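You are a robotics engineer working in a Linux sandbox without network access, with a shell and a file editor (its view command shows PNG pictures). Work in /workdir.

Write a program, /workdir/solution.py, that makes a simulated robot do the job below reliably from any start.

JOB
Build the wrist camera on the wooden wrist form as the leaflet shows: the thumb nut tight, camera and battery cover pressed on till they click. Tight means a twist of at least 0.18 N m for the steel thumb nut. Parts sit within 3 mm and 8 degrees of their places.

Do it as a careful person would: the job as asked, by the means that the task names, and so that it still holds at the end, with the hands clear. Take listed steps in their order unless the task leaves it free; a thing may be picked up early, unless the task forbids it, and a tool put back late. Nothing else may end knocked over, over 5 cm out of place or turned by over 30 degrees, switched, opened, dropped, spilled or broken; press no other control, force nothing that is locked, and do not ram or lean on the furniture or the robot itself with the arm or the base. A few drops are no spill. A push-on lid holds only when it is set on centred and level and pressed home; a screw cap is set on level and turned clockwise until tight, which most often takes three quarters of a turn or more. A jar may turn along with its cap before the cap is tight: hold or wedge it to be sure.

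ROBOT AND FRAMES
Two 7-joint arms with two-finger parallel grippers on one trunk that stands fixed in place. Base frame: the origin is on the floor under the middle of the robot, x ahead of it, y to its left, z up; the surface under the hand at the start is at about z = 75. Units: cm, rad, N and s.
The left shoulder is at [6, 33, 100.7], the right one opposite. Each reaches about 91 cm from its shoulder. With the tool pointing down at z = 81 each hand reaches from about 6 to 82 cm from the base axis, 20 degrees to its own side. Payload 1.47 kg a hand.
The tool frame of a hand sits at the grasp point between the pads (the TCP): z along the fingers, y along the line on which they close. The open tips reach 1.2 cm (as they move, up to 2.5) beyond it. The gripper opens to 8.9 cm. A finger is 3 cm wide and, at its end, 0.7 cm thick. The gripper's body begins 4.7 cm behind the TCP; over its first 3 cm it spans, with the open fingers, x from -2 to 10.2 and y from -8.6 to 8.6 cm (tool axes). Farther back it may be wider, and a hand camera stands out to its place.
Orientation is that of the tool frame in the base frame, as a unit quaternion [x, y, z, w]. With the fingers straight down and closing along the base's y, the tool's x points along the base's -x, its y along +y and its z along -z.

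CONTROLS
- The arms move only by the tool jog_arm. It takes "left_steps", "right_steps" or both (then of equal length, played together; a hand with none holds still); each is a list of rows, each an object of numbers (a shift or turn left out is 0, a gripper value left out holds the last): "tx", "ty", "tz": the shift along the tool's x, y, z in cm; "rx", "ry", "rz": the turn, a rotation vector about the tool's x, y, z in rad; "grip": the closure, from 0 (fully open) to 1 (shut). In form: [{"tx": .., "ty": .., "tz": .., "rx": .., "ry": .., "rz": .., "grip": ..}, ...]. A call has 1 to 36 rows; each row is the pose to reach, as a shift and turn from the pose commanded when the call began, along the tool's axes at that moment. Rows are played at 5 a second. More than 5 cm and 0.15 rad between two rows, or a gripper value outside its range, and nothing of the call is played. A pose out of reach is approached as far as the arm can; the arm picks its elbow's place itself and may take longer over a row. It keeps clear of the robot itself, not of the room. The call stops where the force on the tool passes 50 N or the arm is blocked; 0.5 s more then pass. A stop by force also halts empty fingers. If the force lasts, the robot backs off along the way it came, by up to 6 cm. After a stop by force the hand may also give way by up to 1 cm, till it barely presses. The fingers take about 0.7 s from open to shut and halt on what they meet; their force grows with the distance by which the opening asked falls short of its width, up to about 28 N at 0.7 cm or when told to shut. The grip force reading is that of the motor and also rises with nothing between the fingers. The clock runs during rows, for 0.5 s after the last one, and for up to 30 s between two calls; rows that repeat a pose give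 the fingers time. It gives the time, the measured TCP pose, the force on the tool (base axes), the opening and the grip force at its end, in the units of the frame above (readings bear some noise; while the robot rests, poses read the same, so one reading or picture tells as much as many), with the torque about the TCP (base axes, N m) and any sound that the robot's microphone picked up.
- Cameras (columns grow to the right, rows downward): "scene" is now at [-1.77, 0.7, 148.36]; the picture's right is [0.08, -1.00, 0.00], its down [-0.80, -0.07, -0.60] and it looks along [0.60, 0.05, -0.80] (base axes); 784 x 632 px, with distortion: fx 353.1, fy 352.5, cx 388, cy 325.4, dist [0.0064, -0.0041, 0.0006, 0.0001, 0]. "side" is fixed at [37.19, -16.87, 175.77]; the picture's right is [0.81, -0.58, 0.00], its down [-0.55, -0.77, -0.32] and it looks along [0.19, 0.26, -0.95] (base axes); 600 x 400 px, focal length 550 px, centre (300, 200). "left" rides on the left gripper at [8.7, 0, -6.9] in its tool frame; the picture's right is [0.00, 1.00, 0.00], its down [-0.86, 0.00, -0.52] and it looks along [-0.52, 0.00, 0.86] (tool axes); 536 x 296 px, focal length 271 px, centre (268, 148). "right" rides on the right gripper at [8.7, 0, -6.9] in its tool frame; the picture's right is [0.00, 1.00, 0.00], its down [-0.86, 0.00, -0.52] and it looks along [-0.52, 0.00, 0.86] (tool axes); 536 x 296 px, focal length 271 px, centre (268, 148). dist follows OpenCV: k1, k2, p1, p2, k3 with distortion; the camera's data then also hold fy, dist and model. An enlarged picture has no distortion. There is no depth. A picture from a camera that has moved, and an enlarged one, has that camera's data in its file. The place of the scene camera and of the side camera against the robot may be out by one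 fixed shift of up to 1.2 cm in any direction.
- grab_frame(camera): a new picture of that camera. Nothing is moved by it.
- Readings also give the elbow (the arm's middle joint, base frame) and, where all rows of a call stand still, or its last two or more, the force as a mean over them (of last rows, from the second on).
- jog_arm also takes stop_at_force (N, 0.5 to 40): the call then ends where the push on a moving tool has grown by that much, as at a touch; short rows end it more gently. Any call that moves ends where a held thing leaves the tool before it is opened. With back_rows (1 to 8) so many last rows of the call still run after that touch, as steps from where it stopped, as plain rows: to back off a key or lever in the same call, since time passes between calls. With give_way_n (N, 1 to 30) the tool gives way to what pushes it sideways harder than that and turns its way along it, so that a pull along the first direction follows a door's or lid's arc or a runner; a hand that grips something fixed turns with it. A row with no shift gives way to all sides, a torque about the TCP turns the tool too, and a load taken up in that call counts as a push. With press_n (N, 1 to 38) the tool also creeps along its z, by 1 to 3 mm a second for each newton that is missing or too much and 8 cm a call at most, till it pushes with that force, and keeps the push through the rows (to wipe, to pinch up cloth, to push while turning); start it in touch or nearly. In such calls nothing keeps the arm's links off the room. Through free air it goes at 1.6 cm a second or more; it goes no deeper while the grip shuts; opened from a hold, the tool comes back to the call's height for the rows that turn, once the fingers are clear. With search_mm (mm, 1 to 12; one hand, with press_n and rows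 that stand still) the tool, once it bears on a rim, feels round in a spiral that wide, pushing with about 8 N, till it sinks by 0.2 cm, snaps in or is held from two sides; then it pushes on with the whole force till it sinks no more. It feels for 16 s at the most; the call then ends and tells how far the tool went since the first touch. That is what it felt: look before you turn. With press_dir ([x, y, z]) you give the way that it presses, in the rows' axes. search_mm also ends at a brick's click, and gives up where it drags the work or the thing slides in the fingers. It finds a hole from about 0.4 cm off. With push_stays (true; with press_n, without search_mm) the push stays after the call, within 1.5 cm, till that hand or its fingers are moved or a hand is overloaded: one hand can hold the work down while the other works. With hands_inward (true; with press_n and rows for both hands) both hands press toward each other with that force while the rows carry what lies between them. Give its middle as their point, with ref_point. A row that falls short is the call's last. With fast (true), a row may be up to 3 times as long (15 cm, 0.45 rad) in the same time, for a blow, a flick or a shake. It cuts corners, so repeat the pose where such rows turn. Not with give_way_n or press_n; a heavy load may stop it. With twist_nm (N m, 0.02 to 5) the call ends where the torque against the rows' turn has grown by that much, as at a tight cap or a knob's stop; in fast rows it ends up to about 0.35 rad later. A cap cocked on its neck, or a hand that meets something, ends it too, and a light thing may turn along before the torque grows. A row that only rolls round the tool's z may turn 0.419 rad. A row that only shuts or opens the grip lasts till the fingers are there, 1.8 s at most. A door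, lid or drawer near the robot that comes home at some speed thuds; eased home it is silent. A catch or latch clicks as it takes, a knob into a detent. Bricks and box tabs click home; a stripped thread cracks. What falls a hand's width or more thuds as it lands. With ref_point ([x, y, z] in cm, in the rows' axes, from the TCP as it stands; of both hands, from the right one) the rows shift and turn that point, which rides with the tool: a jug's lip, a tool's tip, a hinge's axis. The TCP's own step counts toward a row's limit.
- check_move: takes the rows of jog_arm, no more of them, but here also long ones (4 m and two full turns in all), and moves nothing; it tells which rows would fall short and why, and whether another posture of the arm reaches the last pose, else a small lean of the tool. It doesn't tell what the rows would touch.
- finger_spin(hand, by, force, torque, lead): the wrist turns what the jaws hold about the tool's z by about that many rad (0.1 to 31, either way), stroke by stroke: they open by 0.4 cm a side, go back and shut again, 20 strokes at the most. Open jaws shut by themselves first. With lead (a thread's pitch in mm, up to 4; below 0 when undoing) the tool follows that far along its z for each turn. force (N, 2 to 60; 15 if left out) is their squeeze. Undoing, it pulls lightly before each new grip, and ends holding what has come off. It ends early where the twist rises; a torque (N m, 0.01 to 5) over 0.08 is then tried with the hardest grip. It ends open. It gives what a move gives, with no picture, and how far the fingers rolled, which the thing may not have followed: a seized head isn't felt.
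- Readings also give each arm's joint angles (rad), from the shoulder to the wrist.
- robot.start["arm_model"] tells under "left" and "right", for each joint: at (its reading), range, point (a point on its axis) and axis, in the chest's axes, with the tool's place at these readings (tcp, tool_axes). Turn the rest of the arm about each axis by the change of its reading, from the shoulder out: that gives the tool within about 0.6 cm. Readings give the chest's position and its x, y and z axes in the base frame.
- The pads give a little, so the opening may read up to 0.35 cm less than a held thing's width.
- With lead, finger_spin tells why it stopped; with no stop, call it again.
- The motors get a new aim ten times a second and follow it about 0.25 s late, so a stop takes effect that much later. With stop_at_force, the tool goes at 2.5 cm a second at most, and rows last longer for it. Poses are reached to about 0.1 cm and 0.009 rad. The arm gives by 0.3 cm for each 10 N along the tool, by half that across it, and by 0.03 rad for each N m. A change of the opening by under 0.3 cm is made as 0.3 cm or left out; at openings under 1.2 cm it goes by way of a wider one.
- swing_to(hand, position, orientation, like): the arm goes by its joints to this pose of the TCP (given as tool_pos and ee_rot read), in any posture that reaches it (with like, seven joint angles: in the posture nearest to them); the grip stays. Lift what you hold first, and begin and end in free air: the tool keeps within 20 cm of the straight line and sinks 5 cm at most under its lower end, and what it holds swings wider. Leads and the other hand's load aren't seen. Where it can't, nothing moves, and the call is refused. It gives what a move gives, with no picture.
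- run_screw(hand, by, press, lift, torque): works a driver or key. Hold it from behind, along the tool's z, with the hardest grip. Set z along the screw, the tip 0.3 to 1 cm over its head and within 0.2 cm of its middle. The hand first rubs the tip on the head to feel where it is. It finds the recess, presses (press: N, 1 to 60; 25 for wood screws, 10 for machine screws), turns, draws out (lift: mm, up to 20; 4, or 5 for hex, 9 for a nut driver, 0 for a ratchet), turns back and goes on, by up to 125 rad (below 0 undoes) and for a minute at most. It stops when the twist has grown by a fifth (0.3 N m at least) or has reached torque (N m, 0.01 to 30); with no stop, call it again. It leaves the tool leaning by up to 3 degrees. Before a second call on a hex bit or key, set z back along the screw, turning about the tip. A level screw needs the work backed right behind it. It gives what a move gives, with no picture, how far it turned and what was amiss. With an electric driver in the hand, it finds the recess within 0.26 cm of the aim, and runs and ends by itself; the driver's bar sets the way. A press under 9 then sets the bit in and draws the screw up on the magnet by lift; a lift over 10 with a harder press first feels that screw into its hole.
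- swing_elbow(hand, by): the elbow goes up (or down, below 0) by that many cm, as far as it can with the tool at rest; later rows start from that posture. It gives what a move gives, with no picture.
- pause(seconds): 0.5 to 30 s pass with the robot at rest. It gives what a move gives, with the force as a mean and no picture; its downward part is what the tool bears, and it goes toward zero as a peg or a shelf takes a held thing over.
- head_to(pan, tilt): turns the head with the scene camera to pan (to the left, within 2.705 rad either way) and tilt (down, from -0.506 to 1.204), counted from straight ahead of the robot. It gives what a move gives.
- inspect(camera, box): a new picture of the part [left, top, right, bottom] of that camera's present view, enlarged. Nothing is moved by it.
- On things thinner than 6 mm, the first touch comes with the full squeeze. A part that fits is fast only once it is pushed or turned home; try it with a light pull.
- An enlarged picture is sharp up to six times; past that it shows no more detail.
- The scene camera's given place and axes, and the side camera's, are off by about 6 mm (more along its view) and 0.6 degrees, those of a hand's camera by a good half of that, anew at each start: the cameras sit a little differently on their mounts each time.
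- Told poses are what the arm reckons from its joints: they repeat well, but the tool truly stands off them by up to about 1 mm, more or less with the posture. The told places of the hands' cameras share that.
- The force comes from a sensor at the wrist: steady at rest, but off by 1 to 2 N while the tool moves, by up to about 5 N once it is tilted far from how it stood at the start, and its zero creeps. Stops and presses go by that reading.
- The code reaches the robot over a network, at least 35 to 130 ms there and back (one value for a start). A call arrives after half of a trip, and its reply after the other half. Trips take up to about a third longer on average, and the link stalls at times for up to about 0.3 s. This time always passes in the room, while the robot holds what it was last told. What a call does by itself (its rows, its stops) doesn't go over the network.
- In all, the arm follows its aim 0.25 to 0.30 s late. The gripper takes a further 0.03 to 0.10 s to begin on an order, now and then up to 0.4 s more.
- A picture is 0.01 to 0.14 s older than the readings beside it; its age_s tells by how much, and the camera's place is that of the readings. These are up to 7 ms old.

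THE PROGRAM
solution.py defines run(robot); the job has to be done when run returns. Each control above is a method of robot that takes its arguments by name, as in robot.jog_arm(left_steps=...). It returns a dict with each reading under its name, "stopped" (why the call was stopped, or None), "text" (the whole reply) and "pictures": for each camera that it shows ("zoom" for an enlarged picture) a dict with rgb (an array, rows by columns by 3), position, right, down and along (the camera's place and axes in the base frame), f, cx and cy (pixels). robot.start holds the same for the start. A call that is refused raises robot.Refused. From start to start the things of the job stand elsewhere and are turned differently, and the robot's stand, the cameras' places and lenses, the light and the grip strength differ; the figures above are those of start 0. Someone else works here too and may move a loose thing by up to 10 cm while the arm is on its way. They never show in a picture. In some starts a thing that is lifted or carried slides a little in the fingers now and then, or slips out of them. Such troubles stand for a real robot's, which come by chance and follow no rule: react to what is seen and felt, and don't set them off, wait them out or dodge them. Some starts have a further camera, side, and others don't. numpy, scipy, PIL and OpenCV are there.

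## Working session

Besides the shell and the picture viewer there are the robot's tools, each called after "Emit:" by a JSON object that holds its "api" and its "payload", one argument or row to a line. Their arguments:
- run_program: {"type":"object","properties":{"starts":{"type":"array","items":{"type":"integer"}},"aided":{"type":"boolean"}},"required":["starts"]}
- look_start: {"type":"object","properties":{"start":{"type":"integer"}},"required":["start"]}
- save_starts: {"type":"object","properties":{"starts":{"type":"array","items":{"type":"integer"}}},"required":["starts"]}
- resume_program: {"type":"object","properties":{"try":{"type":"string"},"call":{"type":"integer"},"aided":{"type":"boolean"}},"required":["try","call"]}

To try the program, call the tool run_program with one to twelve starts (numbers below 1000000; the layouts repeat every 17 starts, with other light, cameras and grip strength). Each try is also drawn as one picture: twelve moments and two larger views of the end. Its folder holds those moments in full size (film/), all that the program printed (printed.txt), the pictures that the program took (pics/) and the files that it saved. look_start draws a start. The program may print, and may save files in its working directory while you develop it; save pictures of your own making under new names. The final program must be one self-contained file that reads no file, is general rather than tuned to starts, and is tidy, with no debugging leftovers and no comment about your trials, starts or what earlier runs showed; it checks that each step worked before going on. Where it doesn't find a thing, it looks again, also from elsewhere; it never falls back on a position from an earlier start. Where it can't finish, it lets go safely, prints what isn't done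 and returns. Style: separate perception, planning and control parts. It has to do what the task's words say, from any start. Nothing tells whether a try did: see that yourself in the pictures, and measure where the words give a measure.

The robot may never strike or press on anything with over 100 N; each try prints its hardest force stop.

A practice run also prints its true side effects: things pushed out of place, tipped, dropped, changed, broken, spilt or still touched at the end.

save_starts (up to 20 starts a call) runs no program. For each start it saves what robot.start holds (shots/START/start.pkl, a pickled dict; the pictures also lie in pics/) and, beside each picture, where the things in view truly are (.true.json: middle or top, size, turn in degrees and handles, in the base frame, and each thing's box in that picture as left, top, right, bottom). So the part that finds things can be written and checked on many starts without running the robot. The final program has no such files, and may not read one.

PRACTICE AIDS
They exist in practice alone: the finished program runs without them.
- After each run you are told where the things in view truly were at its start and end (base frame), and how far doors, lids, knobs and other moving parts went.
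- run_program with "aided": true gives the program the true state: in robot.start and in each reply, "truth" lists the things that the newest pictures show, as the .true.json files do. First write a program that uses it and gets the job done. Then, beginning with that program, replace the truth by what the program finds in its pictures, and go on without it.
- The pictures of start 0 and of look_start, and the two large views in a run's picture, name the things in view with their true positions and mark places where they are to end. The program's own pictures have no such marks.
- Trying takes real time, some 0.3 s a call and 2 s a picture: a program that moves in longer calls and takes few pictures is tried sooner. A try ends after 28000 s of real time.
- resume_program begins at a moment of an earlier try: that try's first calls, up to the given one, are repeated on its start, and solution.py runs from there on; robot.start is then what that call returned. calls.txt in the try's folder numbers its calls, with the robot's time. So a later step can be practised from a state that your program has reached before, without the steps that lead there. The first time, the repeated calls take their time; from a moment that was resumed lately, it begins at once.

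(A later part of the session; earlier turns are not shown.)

Emit:
{"api": "run_program", "payload": {
  "starts": [134,135,136,137,138,139,140,141,142,143,144,145]
}}

```text
start 134: the program ran to its end; ended at 620 s after 444 calls; force stops 0; side effects: none; picture: runs/045_start134/film.png
truly, at the start (base frame, cm): wrist cuff middle [44.2, -4.8, 79.4], turned -109.0 degrees; camera bracket middle [65.2, 27.1, 75.8], turned -5.0 degrees; marker block middle [60.6, 15.9, 76.6], turned 161.0 degrees; camera battery middle [74.7, -25.2, 76.3], turned -28.0 degrees; steel thumb nut middle [45.5, 17.7, 75.7], turned 76.0 degrees; camera body middle [68.7, -6.3, 76.7], turned -166.0 degrees; battery cover middle [59.7, -19.4, 75.8], turned -171.0 degrees; charging box lid middle [62.5, -39.5, 76.7], turned 0.0 degrees
truly, at the end (base frame, cm): wrist cuff middle [58.5, 2.0, 81.6], turned 91.0 degrees; camera bracket middle [58.4, -1.8, 82.0], turned -91.0 degrees; marker block middle [58.5, 2.0, 83.3], turned 90.0 degrees; camera battery middle [58.3, -5.2, 84.6], turned 89.0 degrees; steel thumb nut middle [58.5, 2.0, 85.6], turned 23.0 degrees; camera body middle [58.0, -5.2, 83.4], turned -91.0 degrees; battery cover middle [58.3, -5.2, 85.7], turned -91.0 degrees; drive card middle [40.0, 57.3, 77.1], turned 0.0 degrees; cooler fan middle [28.5, 60.0, 75.6], turned -100.0 degrees; memory stick middle [40.0, 60.9, 77.4], turned -90.0 degrees; card holder middle [40.0, 63.5, 76.0], turned -90.0 degrees; black thumb nut middle [50.0, 58.5, 75.7], turned 90.0 degrees; heat sink middle [28.5, 70.0, 76.0], turned -84.0 degrees; charging box lid middle [62.5, -39.5, 76.7], turned 0.0 degrees
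The wrist camera is built.

start 135: the program ran to its end; ended at 771 s after 507 calls; force stops 0; side effects: none; picture: runs/045_start135/film.png
truly, at the start (base frame, cm): wrist cuff middle [73.8, -2.6, 79.4], turned 126.0 degrees; camera bracket middle [62.3, 23.0, 75.8], turned 178.0 degrees; marker block middle [48.0, 7.1, 76.6], turned 139.0 degrees; camera battery middle [40.7, -33.4, 76.3], turned -28.0 degrees; steel thumb nut middle [72.8, -10.1, 75.7], turned -158.0 degrees; camera body middle [62.6, -21.9, 76.7], turned 21.0 degrees; battery cover middle [53.3, -22.9, 75.8], turned -127.0 degrees
truly, at the end (base frame, cm): wrist cuff middle [63.5, -3.0, 81.6], turned -89.0 degrees; camera bracket middle [63.5, -6.8, 82.0], turned -90.0 degrees; marker block middle [63.4, -3.0, 83.3], turned -90.0 degrees; camera battery middle [63.5, -10.2, 84.6], turned 90.0 degrees; steel thumb nut middle [63.5, -3.0, 85.6], turned -66.0 degrees; camera body middle [63.1, -10.2, 83.4], turned -90.0 degrees; battery cover middle [63.5, -10.2, 85.7], turned 90.0 degrees; cooler fan middle [33.5, 55.0, 75.6], turned -100.0 degrees; drive card middle [45.0, 52.3, 77.1], turned 0.0 degrees; memory stick middle [45.0, 55.9, 77.4], turned -90.0 degrees; card holder middle [45.0, 58.5, 76.0], turned -90.0 degrees; heat sink middle [33.5, 65.0, 76.0], turned -84.0 degrees; black thumb nut middle [55.0, 53.5, 75.7], turned 90.0 degrees; black thumb nut middle [60.5, 53.5, 75.7], turned 90.0 degrees
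Setback: the camera bracket no longer lies where it did.
The wrist camera is built.

start 136: the program ran to its end; ended at 661 s after 468 calls; force stops 0; side effects: none; picture: runs/045_start136/film.png
truly, at the start (base frame, cm): wrist cuff middle [48.8, 1.7, 79.4], turned -91.0 degrees; camera bracket middle [43.7, 13.6, 75.8], turned 172.0 degrees; marker block middle [53.5, 31.6, 76.6], turned 98.0 degrees; camera battery middle [48.0, -6.7, 76.3], turned -105.0 degrees; steel thumb nut middle [69.3, -9.6, 75.7], turned -105.0 degrees; camera body middle [65.1, 14.2, 76.7], turned 159.0 degrees; battery cover middle [65.5, -28.0, 75.8], turned 135.0 degrees; charging box lid middle [62.5, -39.5, 76.7], turned 0.0 degrees
truly, at the end (base frame, cm): wrist cuff middle [58.4, 2.0, 81.6], turned -89.0 degrees; camera bracket middle [58.4, -1.7, 82.0], turned -90.0 degrees; marker block middle [58.5, 2.1, 83.3], turned 91.0 degrees; camera battery middle [58.4, -5.1, 84.6], turned 91.0 degrees; steel thumb nut middle [58.4, 2.0, 85.6], turned -160.0 degrees; camera body middle [58.1, -5.1, 83.4], turned -90.0 degrees; battery cover middle [58.4, -5.1, 85.7], turned -89.0 degrees; drive card middle [40.0, 57.3, 77.1], turned 0.0 degrees; cooler fan middle [28.5, 60.0, 75.6], turned -100.0 degrees; memory stick middle [40.0, 60.9, 77.4], turned -90.0 degrees; card holder middle [40.0, 63.5, 76.0], turned -90.0 degrees; black thumb nut middle [50.0, 58.5, 75.7], turned 90.0 degrees; heat sink middle [28.5, 70.0, 76.0], turned -84.0 degrees; charging box lid middle [62.5, -39.5, 76.7], turned 0.0 degrees
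The wrist camera is built.

start 137: the program ran to its end; ended at 920 s after 564 calls; force stops 0; side effects: none; picture: runs/045_start137/film.png
truly, at the start (base frame, cm): wrist cuff middle [40.0, 14.6, 79.4], turned -58.0 degrees; camera bracket middle [67.2, 31.0, 75.8], turned -96.0 degrees; marker block middle [50.3, 29.0, 76.6], turned -104.0 degrees; camera battery middle [65.0, 9.5, 76.3], turned 51.0 degrees; steel thumb nut middle [61.4, -15.4, 75.7], turned 74.0 degrees; camera body middle [39.9, -18.2, 76.7], turned -122.0 degrees; battery cover middle [50.8, -11.9, 75.8], turned -140.0 degrees
truly, at the end (base frame, cm): wrist cuff middle [58.4, 2.0, 81.6], turned -89.0 degrees; camera bracket middle [58.4, -1.7, 82.0], turned -90.0 degrees; marker block middle [58.4, 2.1, 83.3], turned 91.0 degrees; camera battery middle [58.4, -5.2, 84.6], turned 90.0 degrees; steel thumb nut middle [58.4, 2.0, 85.6], turned -68.0 degrees; camera body middle [58.1, -5.1, 83.4], turned -90.0 degrees; battery cover middle [58.4, -5.1, 85.7], turned -90.0 degrees; drive card middle [40.0, 57.3, 77.1], turned 0.0 degrees; cooler fan middle [28.5, 60.0, 75.6], turned -100.0 degrees; memory stick middle [40.0, 60.9, 77.4], turned -90.0 degrees; card holder middle [40.0, 63.5, 76.0], turned -90.0 degrees; black thumb nut middle [50.0, 58.5, 75.7], turned 90.0 degrees; heat sink middle [28.5, 70.0, 76.0], turned -84.0 degrees; charging box lid middle [62.5, -39.5, 76.7], turned 0.0 degrees; black thumb nut middle [55.5, 58.5, 75.7], turned 90.0 degrees
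Setback: the marker block slipped out of the fingers.
Setback: the marker block slipped out of the fingers.
Setback: the camera body slipped out of the fingers.
The wrist camera is built.

start 138: the program ran to its end; ended at 707 s after 466 calls; force stops 0; side effects: none; picture: runs/045_start138/film.png
truly, at the start (base frame, cm): wrist cuff middle [69.2, 22.0, 79.4], turned -29.0 degrees; camera bracket middle [74.5, 7.0, 75.8], turned -81.0 degrees; marker block middle [70.2, 37.5, 76.6], turned -148.0 degrees; camera battery middle [48.3, 19.7, 76.3], turned -65.0 degrees; steel thumb nut middle [51.3, -11.0, 75.7], turned -169.0 degrees; camera body middle [61.4, -8.4, 76.7], turned -118.0 degrees; battery cover middle [63.9, -23.9, 75.8], turned -44.0 degrees; charging box lid middle [67.5, -34.5, 76.7], turned 0.0 degrees
truly, at the end (base frame, cm): wrist cuff middle [63.5, 7.0, 81.6], turned 89.0 degrees; camera bracket middle [63.6, 3.2, 82.0], turned -89.0 degrees; marker block middle [63.5, 7.0, 83.3], turned -89.0 degrees; camera battery middle [63.7, -0.2, 84.6], turned -89.0 degrees; steel thumb nut middle [63.5, 7.0, 85.6], turned -167.0 degrees; camera body middle [63.3, -0.2, 83.4], turned -89.0 degrees; battery cover middle [63.7, -0.2, 85.7], turned 90.0 degrees; drive card middle [45.0, 62.3, 77.1], turned 0.0 degrees; cooler fan middle [33.5, 65.0, 75.6], turned -100.0 degrees; memory stick middle [45.0, 65.9, 77.4], turned -90.0 degrees; card holder middle [45.0, 68.5, 76.0], turned -90.0 degrees
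The wrist camera is built.

start 139: the program ran to its end; ended at 794 s after 508 calls; force stops 0; side effects: none; picture: runs/045_start139/film.png
truly, at the start (base frame, cm): wrist cuff middle [71.9, 6.1, 79.4], turned -178.0 degrees; camera bracket middle [77.5, 22.8, 75.8], turned 39.0 degrees; marker block middle [65.2, 21.5, 76.6], turned -171.0 degrees; camera battery middle [51.3, -14.7, 76.3], turned 160.0 degrees; steel thumb nut middle [55.3, -4.0, 75.7], turned -117.0 degrees; camera body middle [75.9, -11.7, 76.7], turned -108.0 degrees; battery cover middle [70.7, -24.6, 75.8], turned -146.0 degrees
truly, at the end (base frame, cm): wrist cuff middle [63.4, -3.0, 81.6], turned 89.0 degrees; camera bracket middle [63.5, -6.8, 82.0], turned -90.0 degrees; marker block middle [63.4, -3.0, 83.3], turned 90.0 degrees; camera battery middle [63.5, -10.2, 84.6], turned -90.0 degrees; steel thumb nut middle [63.4, -3.0, 85.6], turned 156.0 degrees; camera body middle [63.1, -10.2, 83.4], turned -90.0 degrees; battery cover middle [63.5, -10.2, 85.7], turned 90.0 degrees; cooler fan middle [33.5, 55.0, 75.6], turned -100.0 degrees; drive card middle [45.0, 52.3, 77.1], turned 0.0 degrees; memory stick middle [45.0, 55.9, 77.4], turned -90.0 degrees; card holder middle [45.0, 58.5, 76.0], turned -90.0 degrees; heat sink middle [33.5, 65.0, 76.0], turned -84.0 degrees; black thumb nut middle [55.0, 53.5, 75.7], turned 90.0 degrees; black thumb nut middle [60.5, 53.5, 75.7], turned 90.0 degrees
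Setback: the marker block no longer lies where it did.
The wrist camera is built.

start 140: the program ran to its end; ended at 923 s after 602 calls; force stops 0; side effects: none; picture: runs/045_start140/film.png
truly, at the start (base frame, cm): wrist cuff middle [51.1, -0.5, 79.4], turned -153.0 degrees; camera bracket middle [68.8, 13.7, 75.8], turned -91.0 degrees; marker block middle [59.1, 11.7, 76.6], turned -50.0 degrees; camera battery middle [44.1, -28.7, 76.3], turned -122.0 degrees; steel thumb nut middle [66.0, -32.1, 75.7], turned -49.0 degrees; camera body middle [63.0, 1.2, 76.7], turned 138.0 degrees; battery cover middle [43.9, -15.4, 75.8], turned -81.0 degrees
truly, at the end (base frame, cm): wrist cuff middle [63.5, -8.0, 81.6], turned -89.0 degrees; camera bracket middle [63.5, -11.8, 82.0], turned -90.0 degrees; marker block middle [63.5, -8.0, 83.3], turned -89.0 degrees; camera battery middle [63.5, -15.2, 84.6], turned 90.0 degrees; steel thumb nut middle [63.5, -8.0, 85.6], turned -70.0 degrees; camera body middle [63.1, -15.2, 83.4], turned -90.0 degrees; battery cover middle [63.5, -15.2, 85.7], turned 90.0 degrees; cooler fan middle [33.5, 50.0, 75.6], turned -100.0 degrees; drive card middle [45.0, 47.3, 77.1], turned 0.0 degrees; memory stick middle [45.0, 50.9, 77.4], turned -90.0 degrees; card holder middle [45.0, 53.5, 76.0], turned -90.0 degrees; heat sink middle [33.5, 60.0, 76.0], turned -84.0 degrees; black thumb nut middle [55.0, 48.5, 75.7], turned 90.0 degrees; black thumb nut middle [60.5, 48.5, 75.7], turned 90.0 degrees
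Setback: the wrist cuff has shifted in the fingers.
Setback: the camera body slipped out of the fingers.
Setback: the battery cover slipped out of the fingers.
The wrist camera is built.

start 141: the program ran to its end; ended at 641 s after 433 calls; force stops 0; side effects: none; picture: runs/045_start141/film.png
truly, at the start (base frame, cm): wrist cuff middle [59.2, 27.0, 79.4], turned -73.0 degrees; camera bracket middle [49.1, 14.8, 75.8], turned -137.0 degrees; marker block middle [74.4, 35.1, 76.6], turned 129.0 degrees; camera battery middle [61.6, 19.0, 76.3], turned 100.0 degrees; steel thumb nut middle [47.6, 2.6, 75.7], turned 28.0 degrees; camera body middle [49.7, -22.5, 76.7], turned 168.0 degrees; battery cover middle [59.5, -22.9, 75.8], turned 13.0 degrees
truly, at the end (base frame, cm): wrist cuff middle [63.4, 7.0, 81.6], turned -90.0 degrees; camera bracket middle [63.5, 3.2, 82.0], turned -90.0 degrees; marker block middle [63.4, 7.0, 83.3], turned 90.0 degrees; camera battery middle [63.5, -0.2, 84.6], turned 90.0 degrees; steel thumb nut middle [63.4, 7.0, 85.6], turned 61.0 degrees; camera body middle [63.1, -0.2, 83.4], turned -90.0 degrees; battery cover middle [63.5, -0.2, 85.7], turned -90.0 degrees; drive card middle [45.0, 62.3, 77.1], turned 0.0 degrees; cooler fan middle [33.5, 65.0, 75.6], turned -100.0 degrees; memory stick middle [45.0, 65.9, 77.4], turned -90.0 degrees; card holder middle [45.0, 68.5, 76.0], turned -90.0 degrees
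The wrist camera is built.

start 142: the program ran to its end; ended at 686 s after 470 calls; force stops 0; side effects: none; picture: runs/045_start142/film.png
truly, at the start (base frame, cm): wrist cuff middle [71.5, -20.9, 79.4], turned 141.0 degrees; camera bracket middle [43.0, 4.7, 75.8], turned -129.0 degrees; marker block middle [49.2, 15.8, 76.6], turned -179.0 degrees; camera battery middle [52.1, -28.7, 76.3], turned -92.0 degrees; steel thumb nut middle [71.9, -31.6, 75.7], turned 101.0 degrees; camera body middle [48.1, -8.5, 76.7], turned 83.0 degrees; battery cover middle [56.8, -17.4, 75.8], turned -58.0 degrees; charging box lid middle [62.5, -44.5, 76.7], turned 0.0 degrees
truly, at the end (base frame, cm): wrist cuff middle [58.4, -3.0, 81.6], turned 89.0 degrees; camera bracket middle [58.5, -6.8, 82.0], turned -90.0 degrees; marker block middle [58.5, -3.0, 83.3], turned 89.0 degrees; camera battery middle [58.4, -10.2, 84.6], turned 90.0 degrees; steel thumb nut middle [58.4, -3.0, 85.6], turned -45.0 degrees; camera body middle [58.1, -10.2, 83.4], turned -91.0 degrees; battery cover middle [58.5, -10.2, 85.7], turned 89.0 degrees; drive card middle [40.0, 52.3, 77.1], turned 0.0 degrees; cooler fan middle [28.5, 55.0, 75.6], turned -100.0 degrees; memory stick middle [40.0, 55.9, 77.4], turned -90.0 degrees; card holder middle [40.0, 58.5, 76.0], turned -90.0 degrees; black thumb nut middle [50.0, 53.5, 75.7], turned 90.0 degrees; heat sink middle [28.5, 65.0, 76.0], turned -84.0 degrees; charging box lid middle [62.5, -44.5, 76.7], turned 0.0 degrees
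The wrist camera is built.

start 143: the program ran to its end; ended at 1023 s after 632 calls; force stops 0; side effects: none; picture: runs/045_start143/film.png
truly, at the start (base frame, cm): wrist cuff middle [52.0, -1.2, 79.4], turned -90.0 degrees; camera bracket middle [55.4, 13.1, 75.8], turned 160.0 degrees; marker block middle [66.1, 21.4, 76.6], turned 177.0 degrees; camera battery middle [59.4, -16.8, 76.3], turned -141.0 degrees; steel thumb nut middle [57.9, -1.2, 75.7], turned -30.0 degrees; camera body middle [75.5, 13.2, 76.7], turned -1.0 degrees; battery cover middle [58.7, -24.4, 75.8], turned 122.0 degrees
truly, at the end (base frame, cm): wrist cuff middle [68.4, 2.0, 81.6], turned -89.0 degrees; camera bracket middle [68.4, -1.7, 82.0], turned -90.0 degrees; marker block middle [68.4, 2.0, 83.3], turned -89.0 degrees; camera battery middle [68.4, -5.1, 84.6], turned 90.0 degrees; steel thumb nut middle [68.4, 2.0, 85.6], turned 140.0 degrees; camera body middle [68.1, -5.2, 83.4], turned -90.0 degrees; battery cover middle [68.4, -5.2, 85.7], turned 90.0 degrees; cooler fan middle [38.5, 60.0, 75.6], turned -100.0 degrees; drive card middle [50.0, 57.3, 77.1], turned 0.0 degrees; memory stick middle [50.0, 60.9, 77.4], turned -90.0 degrees; card holder middle [50.0, 63.5, 76.0], turned -90.0 degrees; heat sink middle [38.5, 70.0, 76.0], turned -84.0 degrees
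Setback: the camera bracket slipped out of the fingers.
Setback: the thumb nut slipped out of the fingers.
Setback: the thumb nut slipped out of the fingers.
Setback: the battery cover slipped out of the fingers.
The wrist camera is built.

start 144: the program ran to its end; ended at 760 s after 481 calls; force stops 0; side effects: none; picture: runs/045_start144/film.png
truly, at the start (base frame, cm): wrist cuff middle [52.3, 10.2, 79.4], turned -97.0 degrees; camera bracket middle [66.0, 31.8, 75.8], turned -129.0 degrees; marker block middle [52.2, 37.6, 76.6], turned 101.0 degrees; camera battery middle [58.2, -8.9, 76.3], turned 37.0 degrees; steel thumb nut middle [65.8, 19.7, 75.7], turned -48.0 degrees; camera body middle [73.5, -1.7, 76.7], turned 80.0 degrees; battery cover middle [66.1, -19.6, 75.8], turned 3.0 degrees; charging box lid middle [67.5, -29.5, 76.7], turned 0.0 degrees
truly, at the end (base frame, cm): wrist cuff middle [63.4, 12.0, 81.6], turned -90.0 degrees; camera bracket middle [63.5, 8.2, 82.0], turned -89.0 degrees; marker block middle [63.5, 12.0, 83.3], turned 91.0 degrees; camera battery middle [63.6, 4.7, 84.6], turned -90.0 degrees; steel thumb nut middle [63.4, 12.0, 85.6], turned -120.0 degrees; camera body middle [63.2, 4.8, 83.4], turned -89.0 degrees; battery cover middle [63.6, 4.8, 85.7], turned 91.0 degrees; cooler fan middle [33.5, 70.0, 75.6], turned -100.0 degrees; charging box middle [62.0, -52.0, 79.1], turned -90.0 degrees
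Setback: the thumb nut no longer lies where it did.
The wrist camera is built.

start 145: the program ran to its end; ended at 702 s after 498 calls; force stops 0; side effects: none; picture: runs/045_start145/film.png
truly, at the start (base frame, cm): wrist cuff middle [44.7, 0.2, 79.4], turned -81.0 degrees; camera bracket middle [66.9, 20.4, 75.8], turned 142.0 degrees; marker block middle [33.4, 7.3, 76.6], turned -33.0 degrees; camera battery middle [35.9, -25.2, 76.3], turned 24.0 degrees; steel thumb nut middle [72.9, -5.4, 75.7], turned -61.0 degrees; camera body middle [57.9, -25.2, 76.7], turned -84.0 degrees; battery cover middle [49.9, -13.1, 75.8], turned -122.0 degrees; charging box lid middle [62.5, -39.5, 76.7], turned 0.0 degrees
truly, at the end (base frame, cm): wrist cuff middle [58.4, 2.0, 81.6], turned -90.0 degrees; camera bracket middle [58.4, -1.8, 82.0], turned -90.0 degrees; marker block middle [58.4, 1.9, 83.3], turned -90.0 degrees; camera battery middle [58.4, -5.3, 84.6], turned -90.0 degrees; steel thumb nut middle [58.4, 2.0, 85.6], turned -60.0 degrees; camera body middle [58.1, -5.3, 83.4], turned -90.0 degrees; battery cover middle [58.4, -5.3, 85.7], turned -90.0 degrees; drive card middle [40.0, 57.3, 77.1], turned 0.0 degrees; cooler fan middle [28.5, 60.0, 75.6], turned -100.0 degrees; memory stick middle [40.0, 60.9, 77.4], turned -90.0 degrees; card holder middle [40.0, 63.5, 76.0], turned -90.0 degrees; black thumb nut middle [50.0, 58.5, 75.7], turned 90.0 degrees; heat sink middle [28.5, 70.0, 76.0], turned -84.0 degrees; charging box lid middle [62.5, -39.5, 76.7], turned 0.0 degrees; black thumb nut middle [55.5, 58.5, 75.7], turned 90.0 degrees
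Setback: the battery no longer lies where it did.
The wrist camera is built.
```

```bash
cd /workdir; cmp solution.py runs/045_start145/solution.py && cmp solution.py runs/039_start110/solution.py && echo "same file"; F=$(ls runs/039_start*/printed.txt runs/044_start*/printed.txt runs/045_start*/printed.txt); echo $F | wc -w; for k in "slipped out" "has shifted" "no longer lies" "Setback" "is built"; do echo "$k: $(cat $F | grep -c "$k") times in $(grep -l "$k" $F | wc -l) tries"; done
```

```text
same file
36
slipped out: 34 times in 17 tries
has shifted: 4 times in 3 tries
no longer lies: 8 times in 8 tries
Setback: 46 times in 21 tries
is built: 36 times in 36 tries
```

View /workdir/runs/045_start143/film.png

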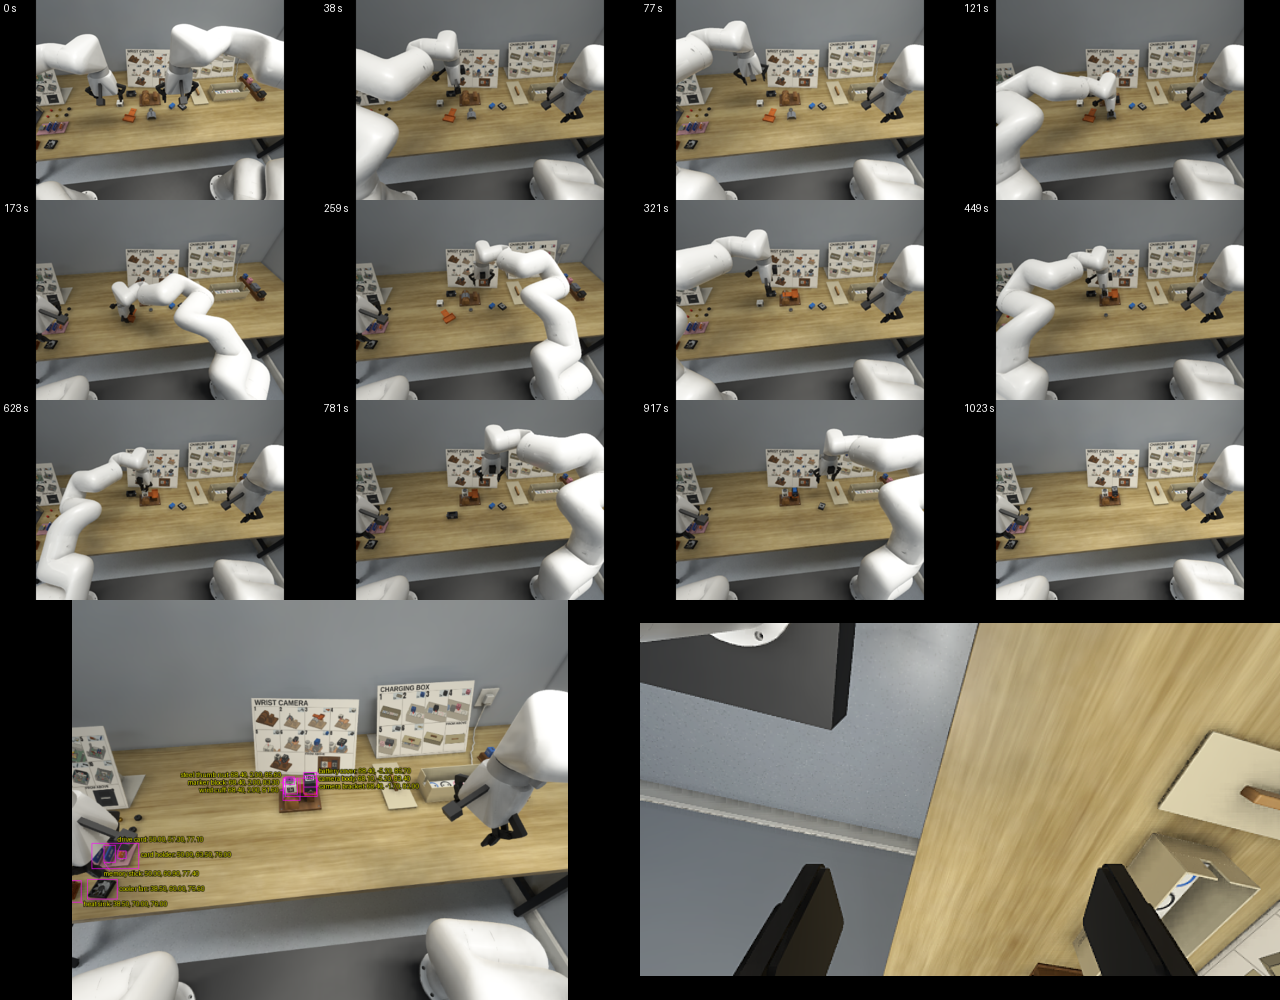

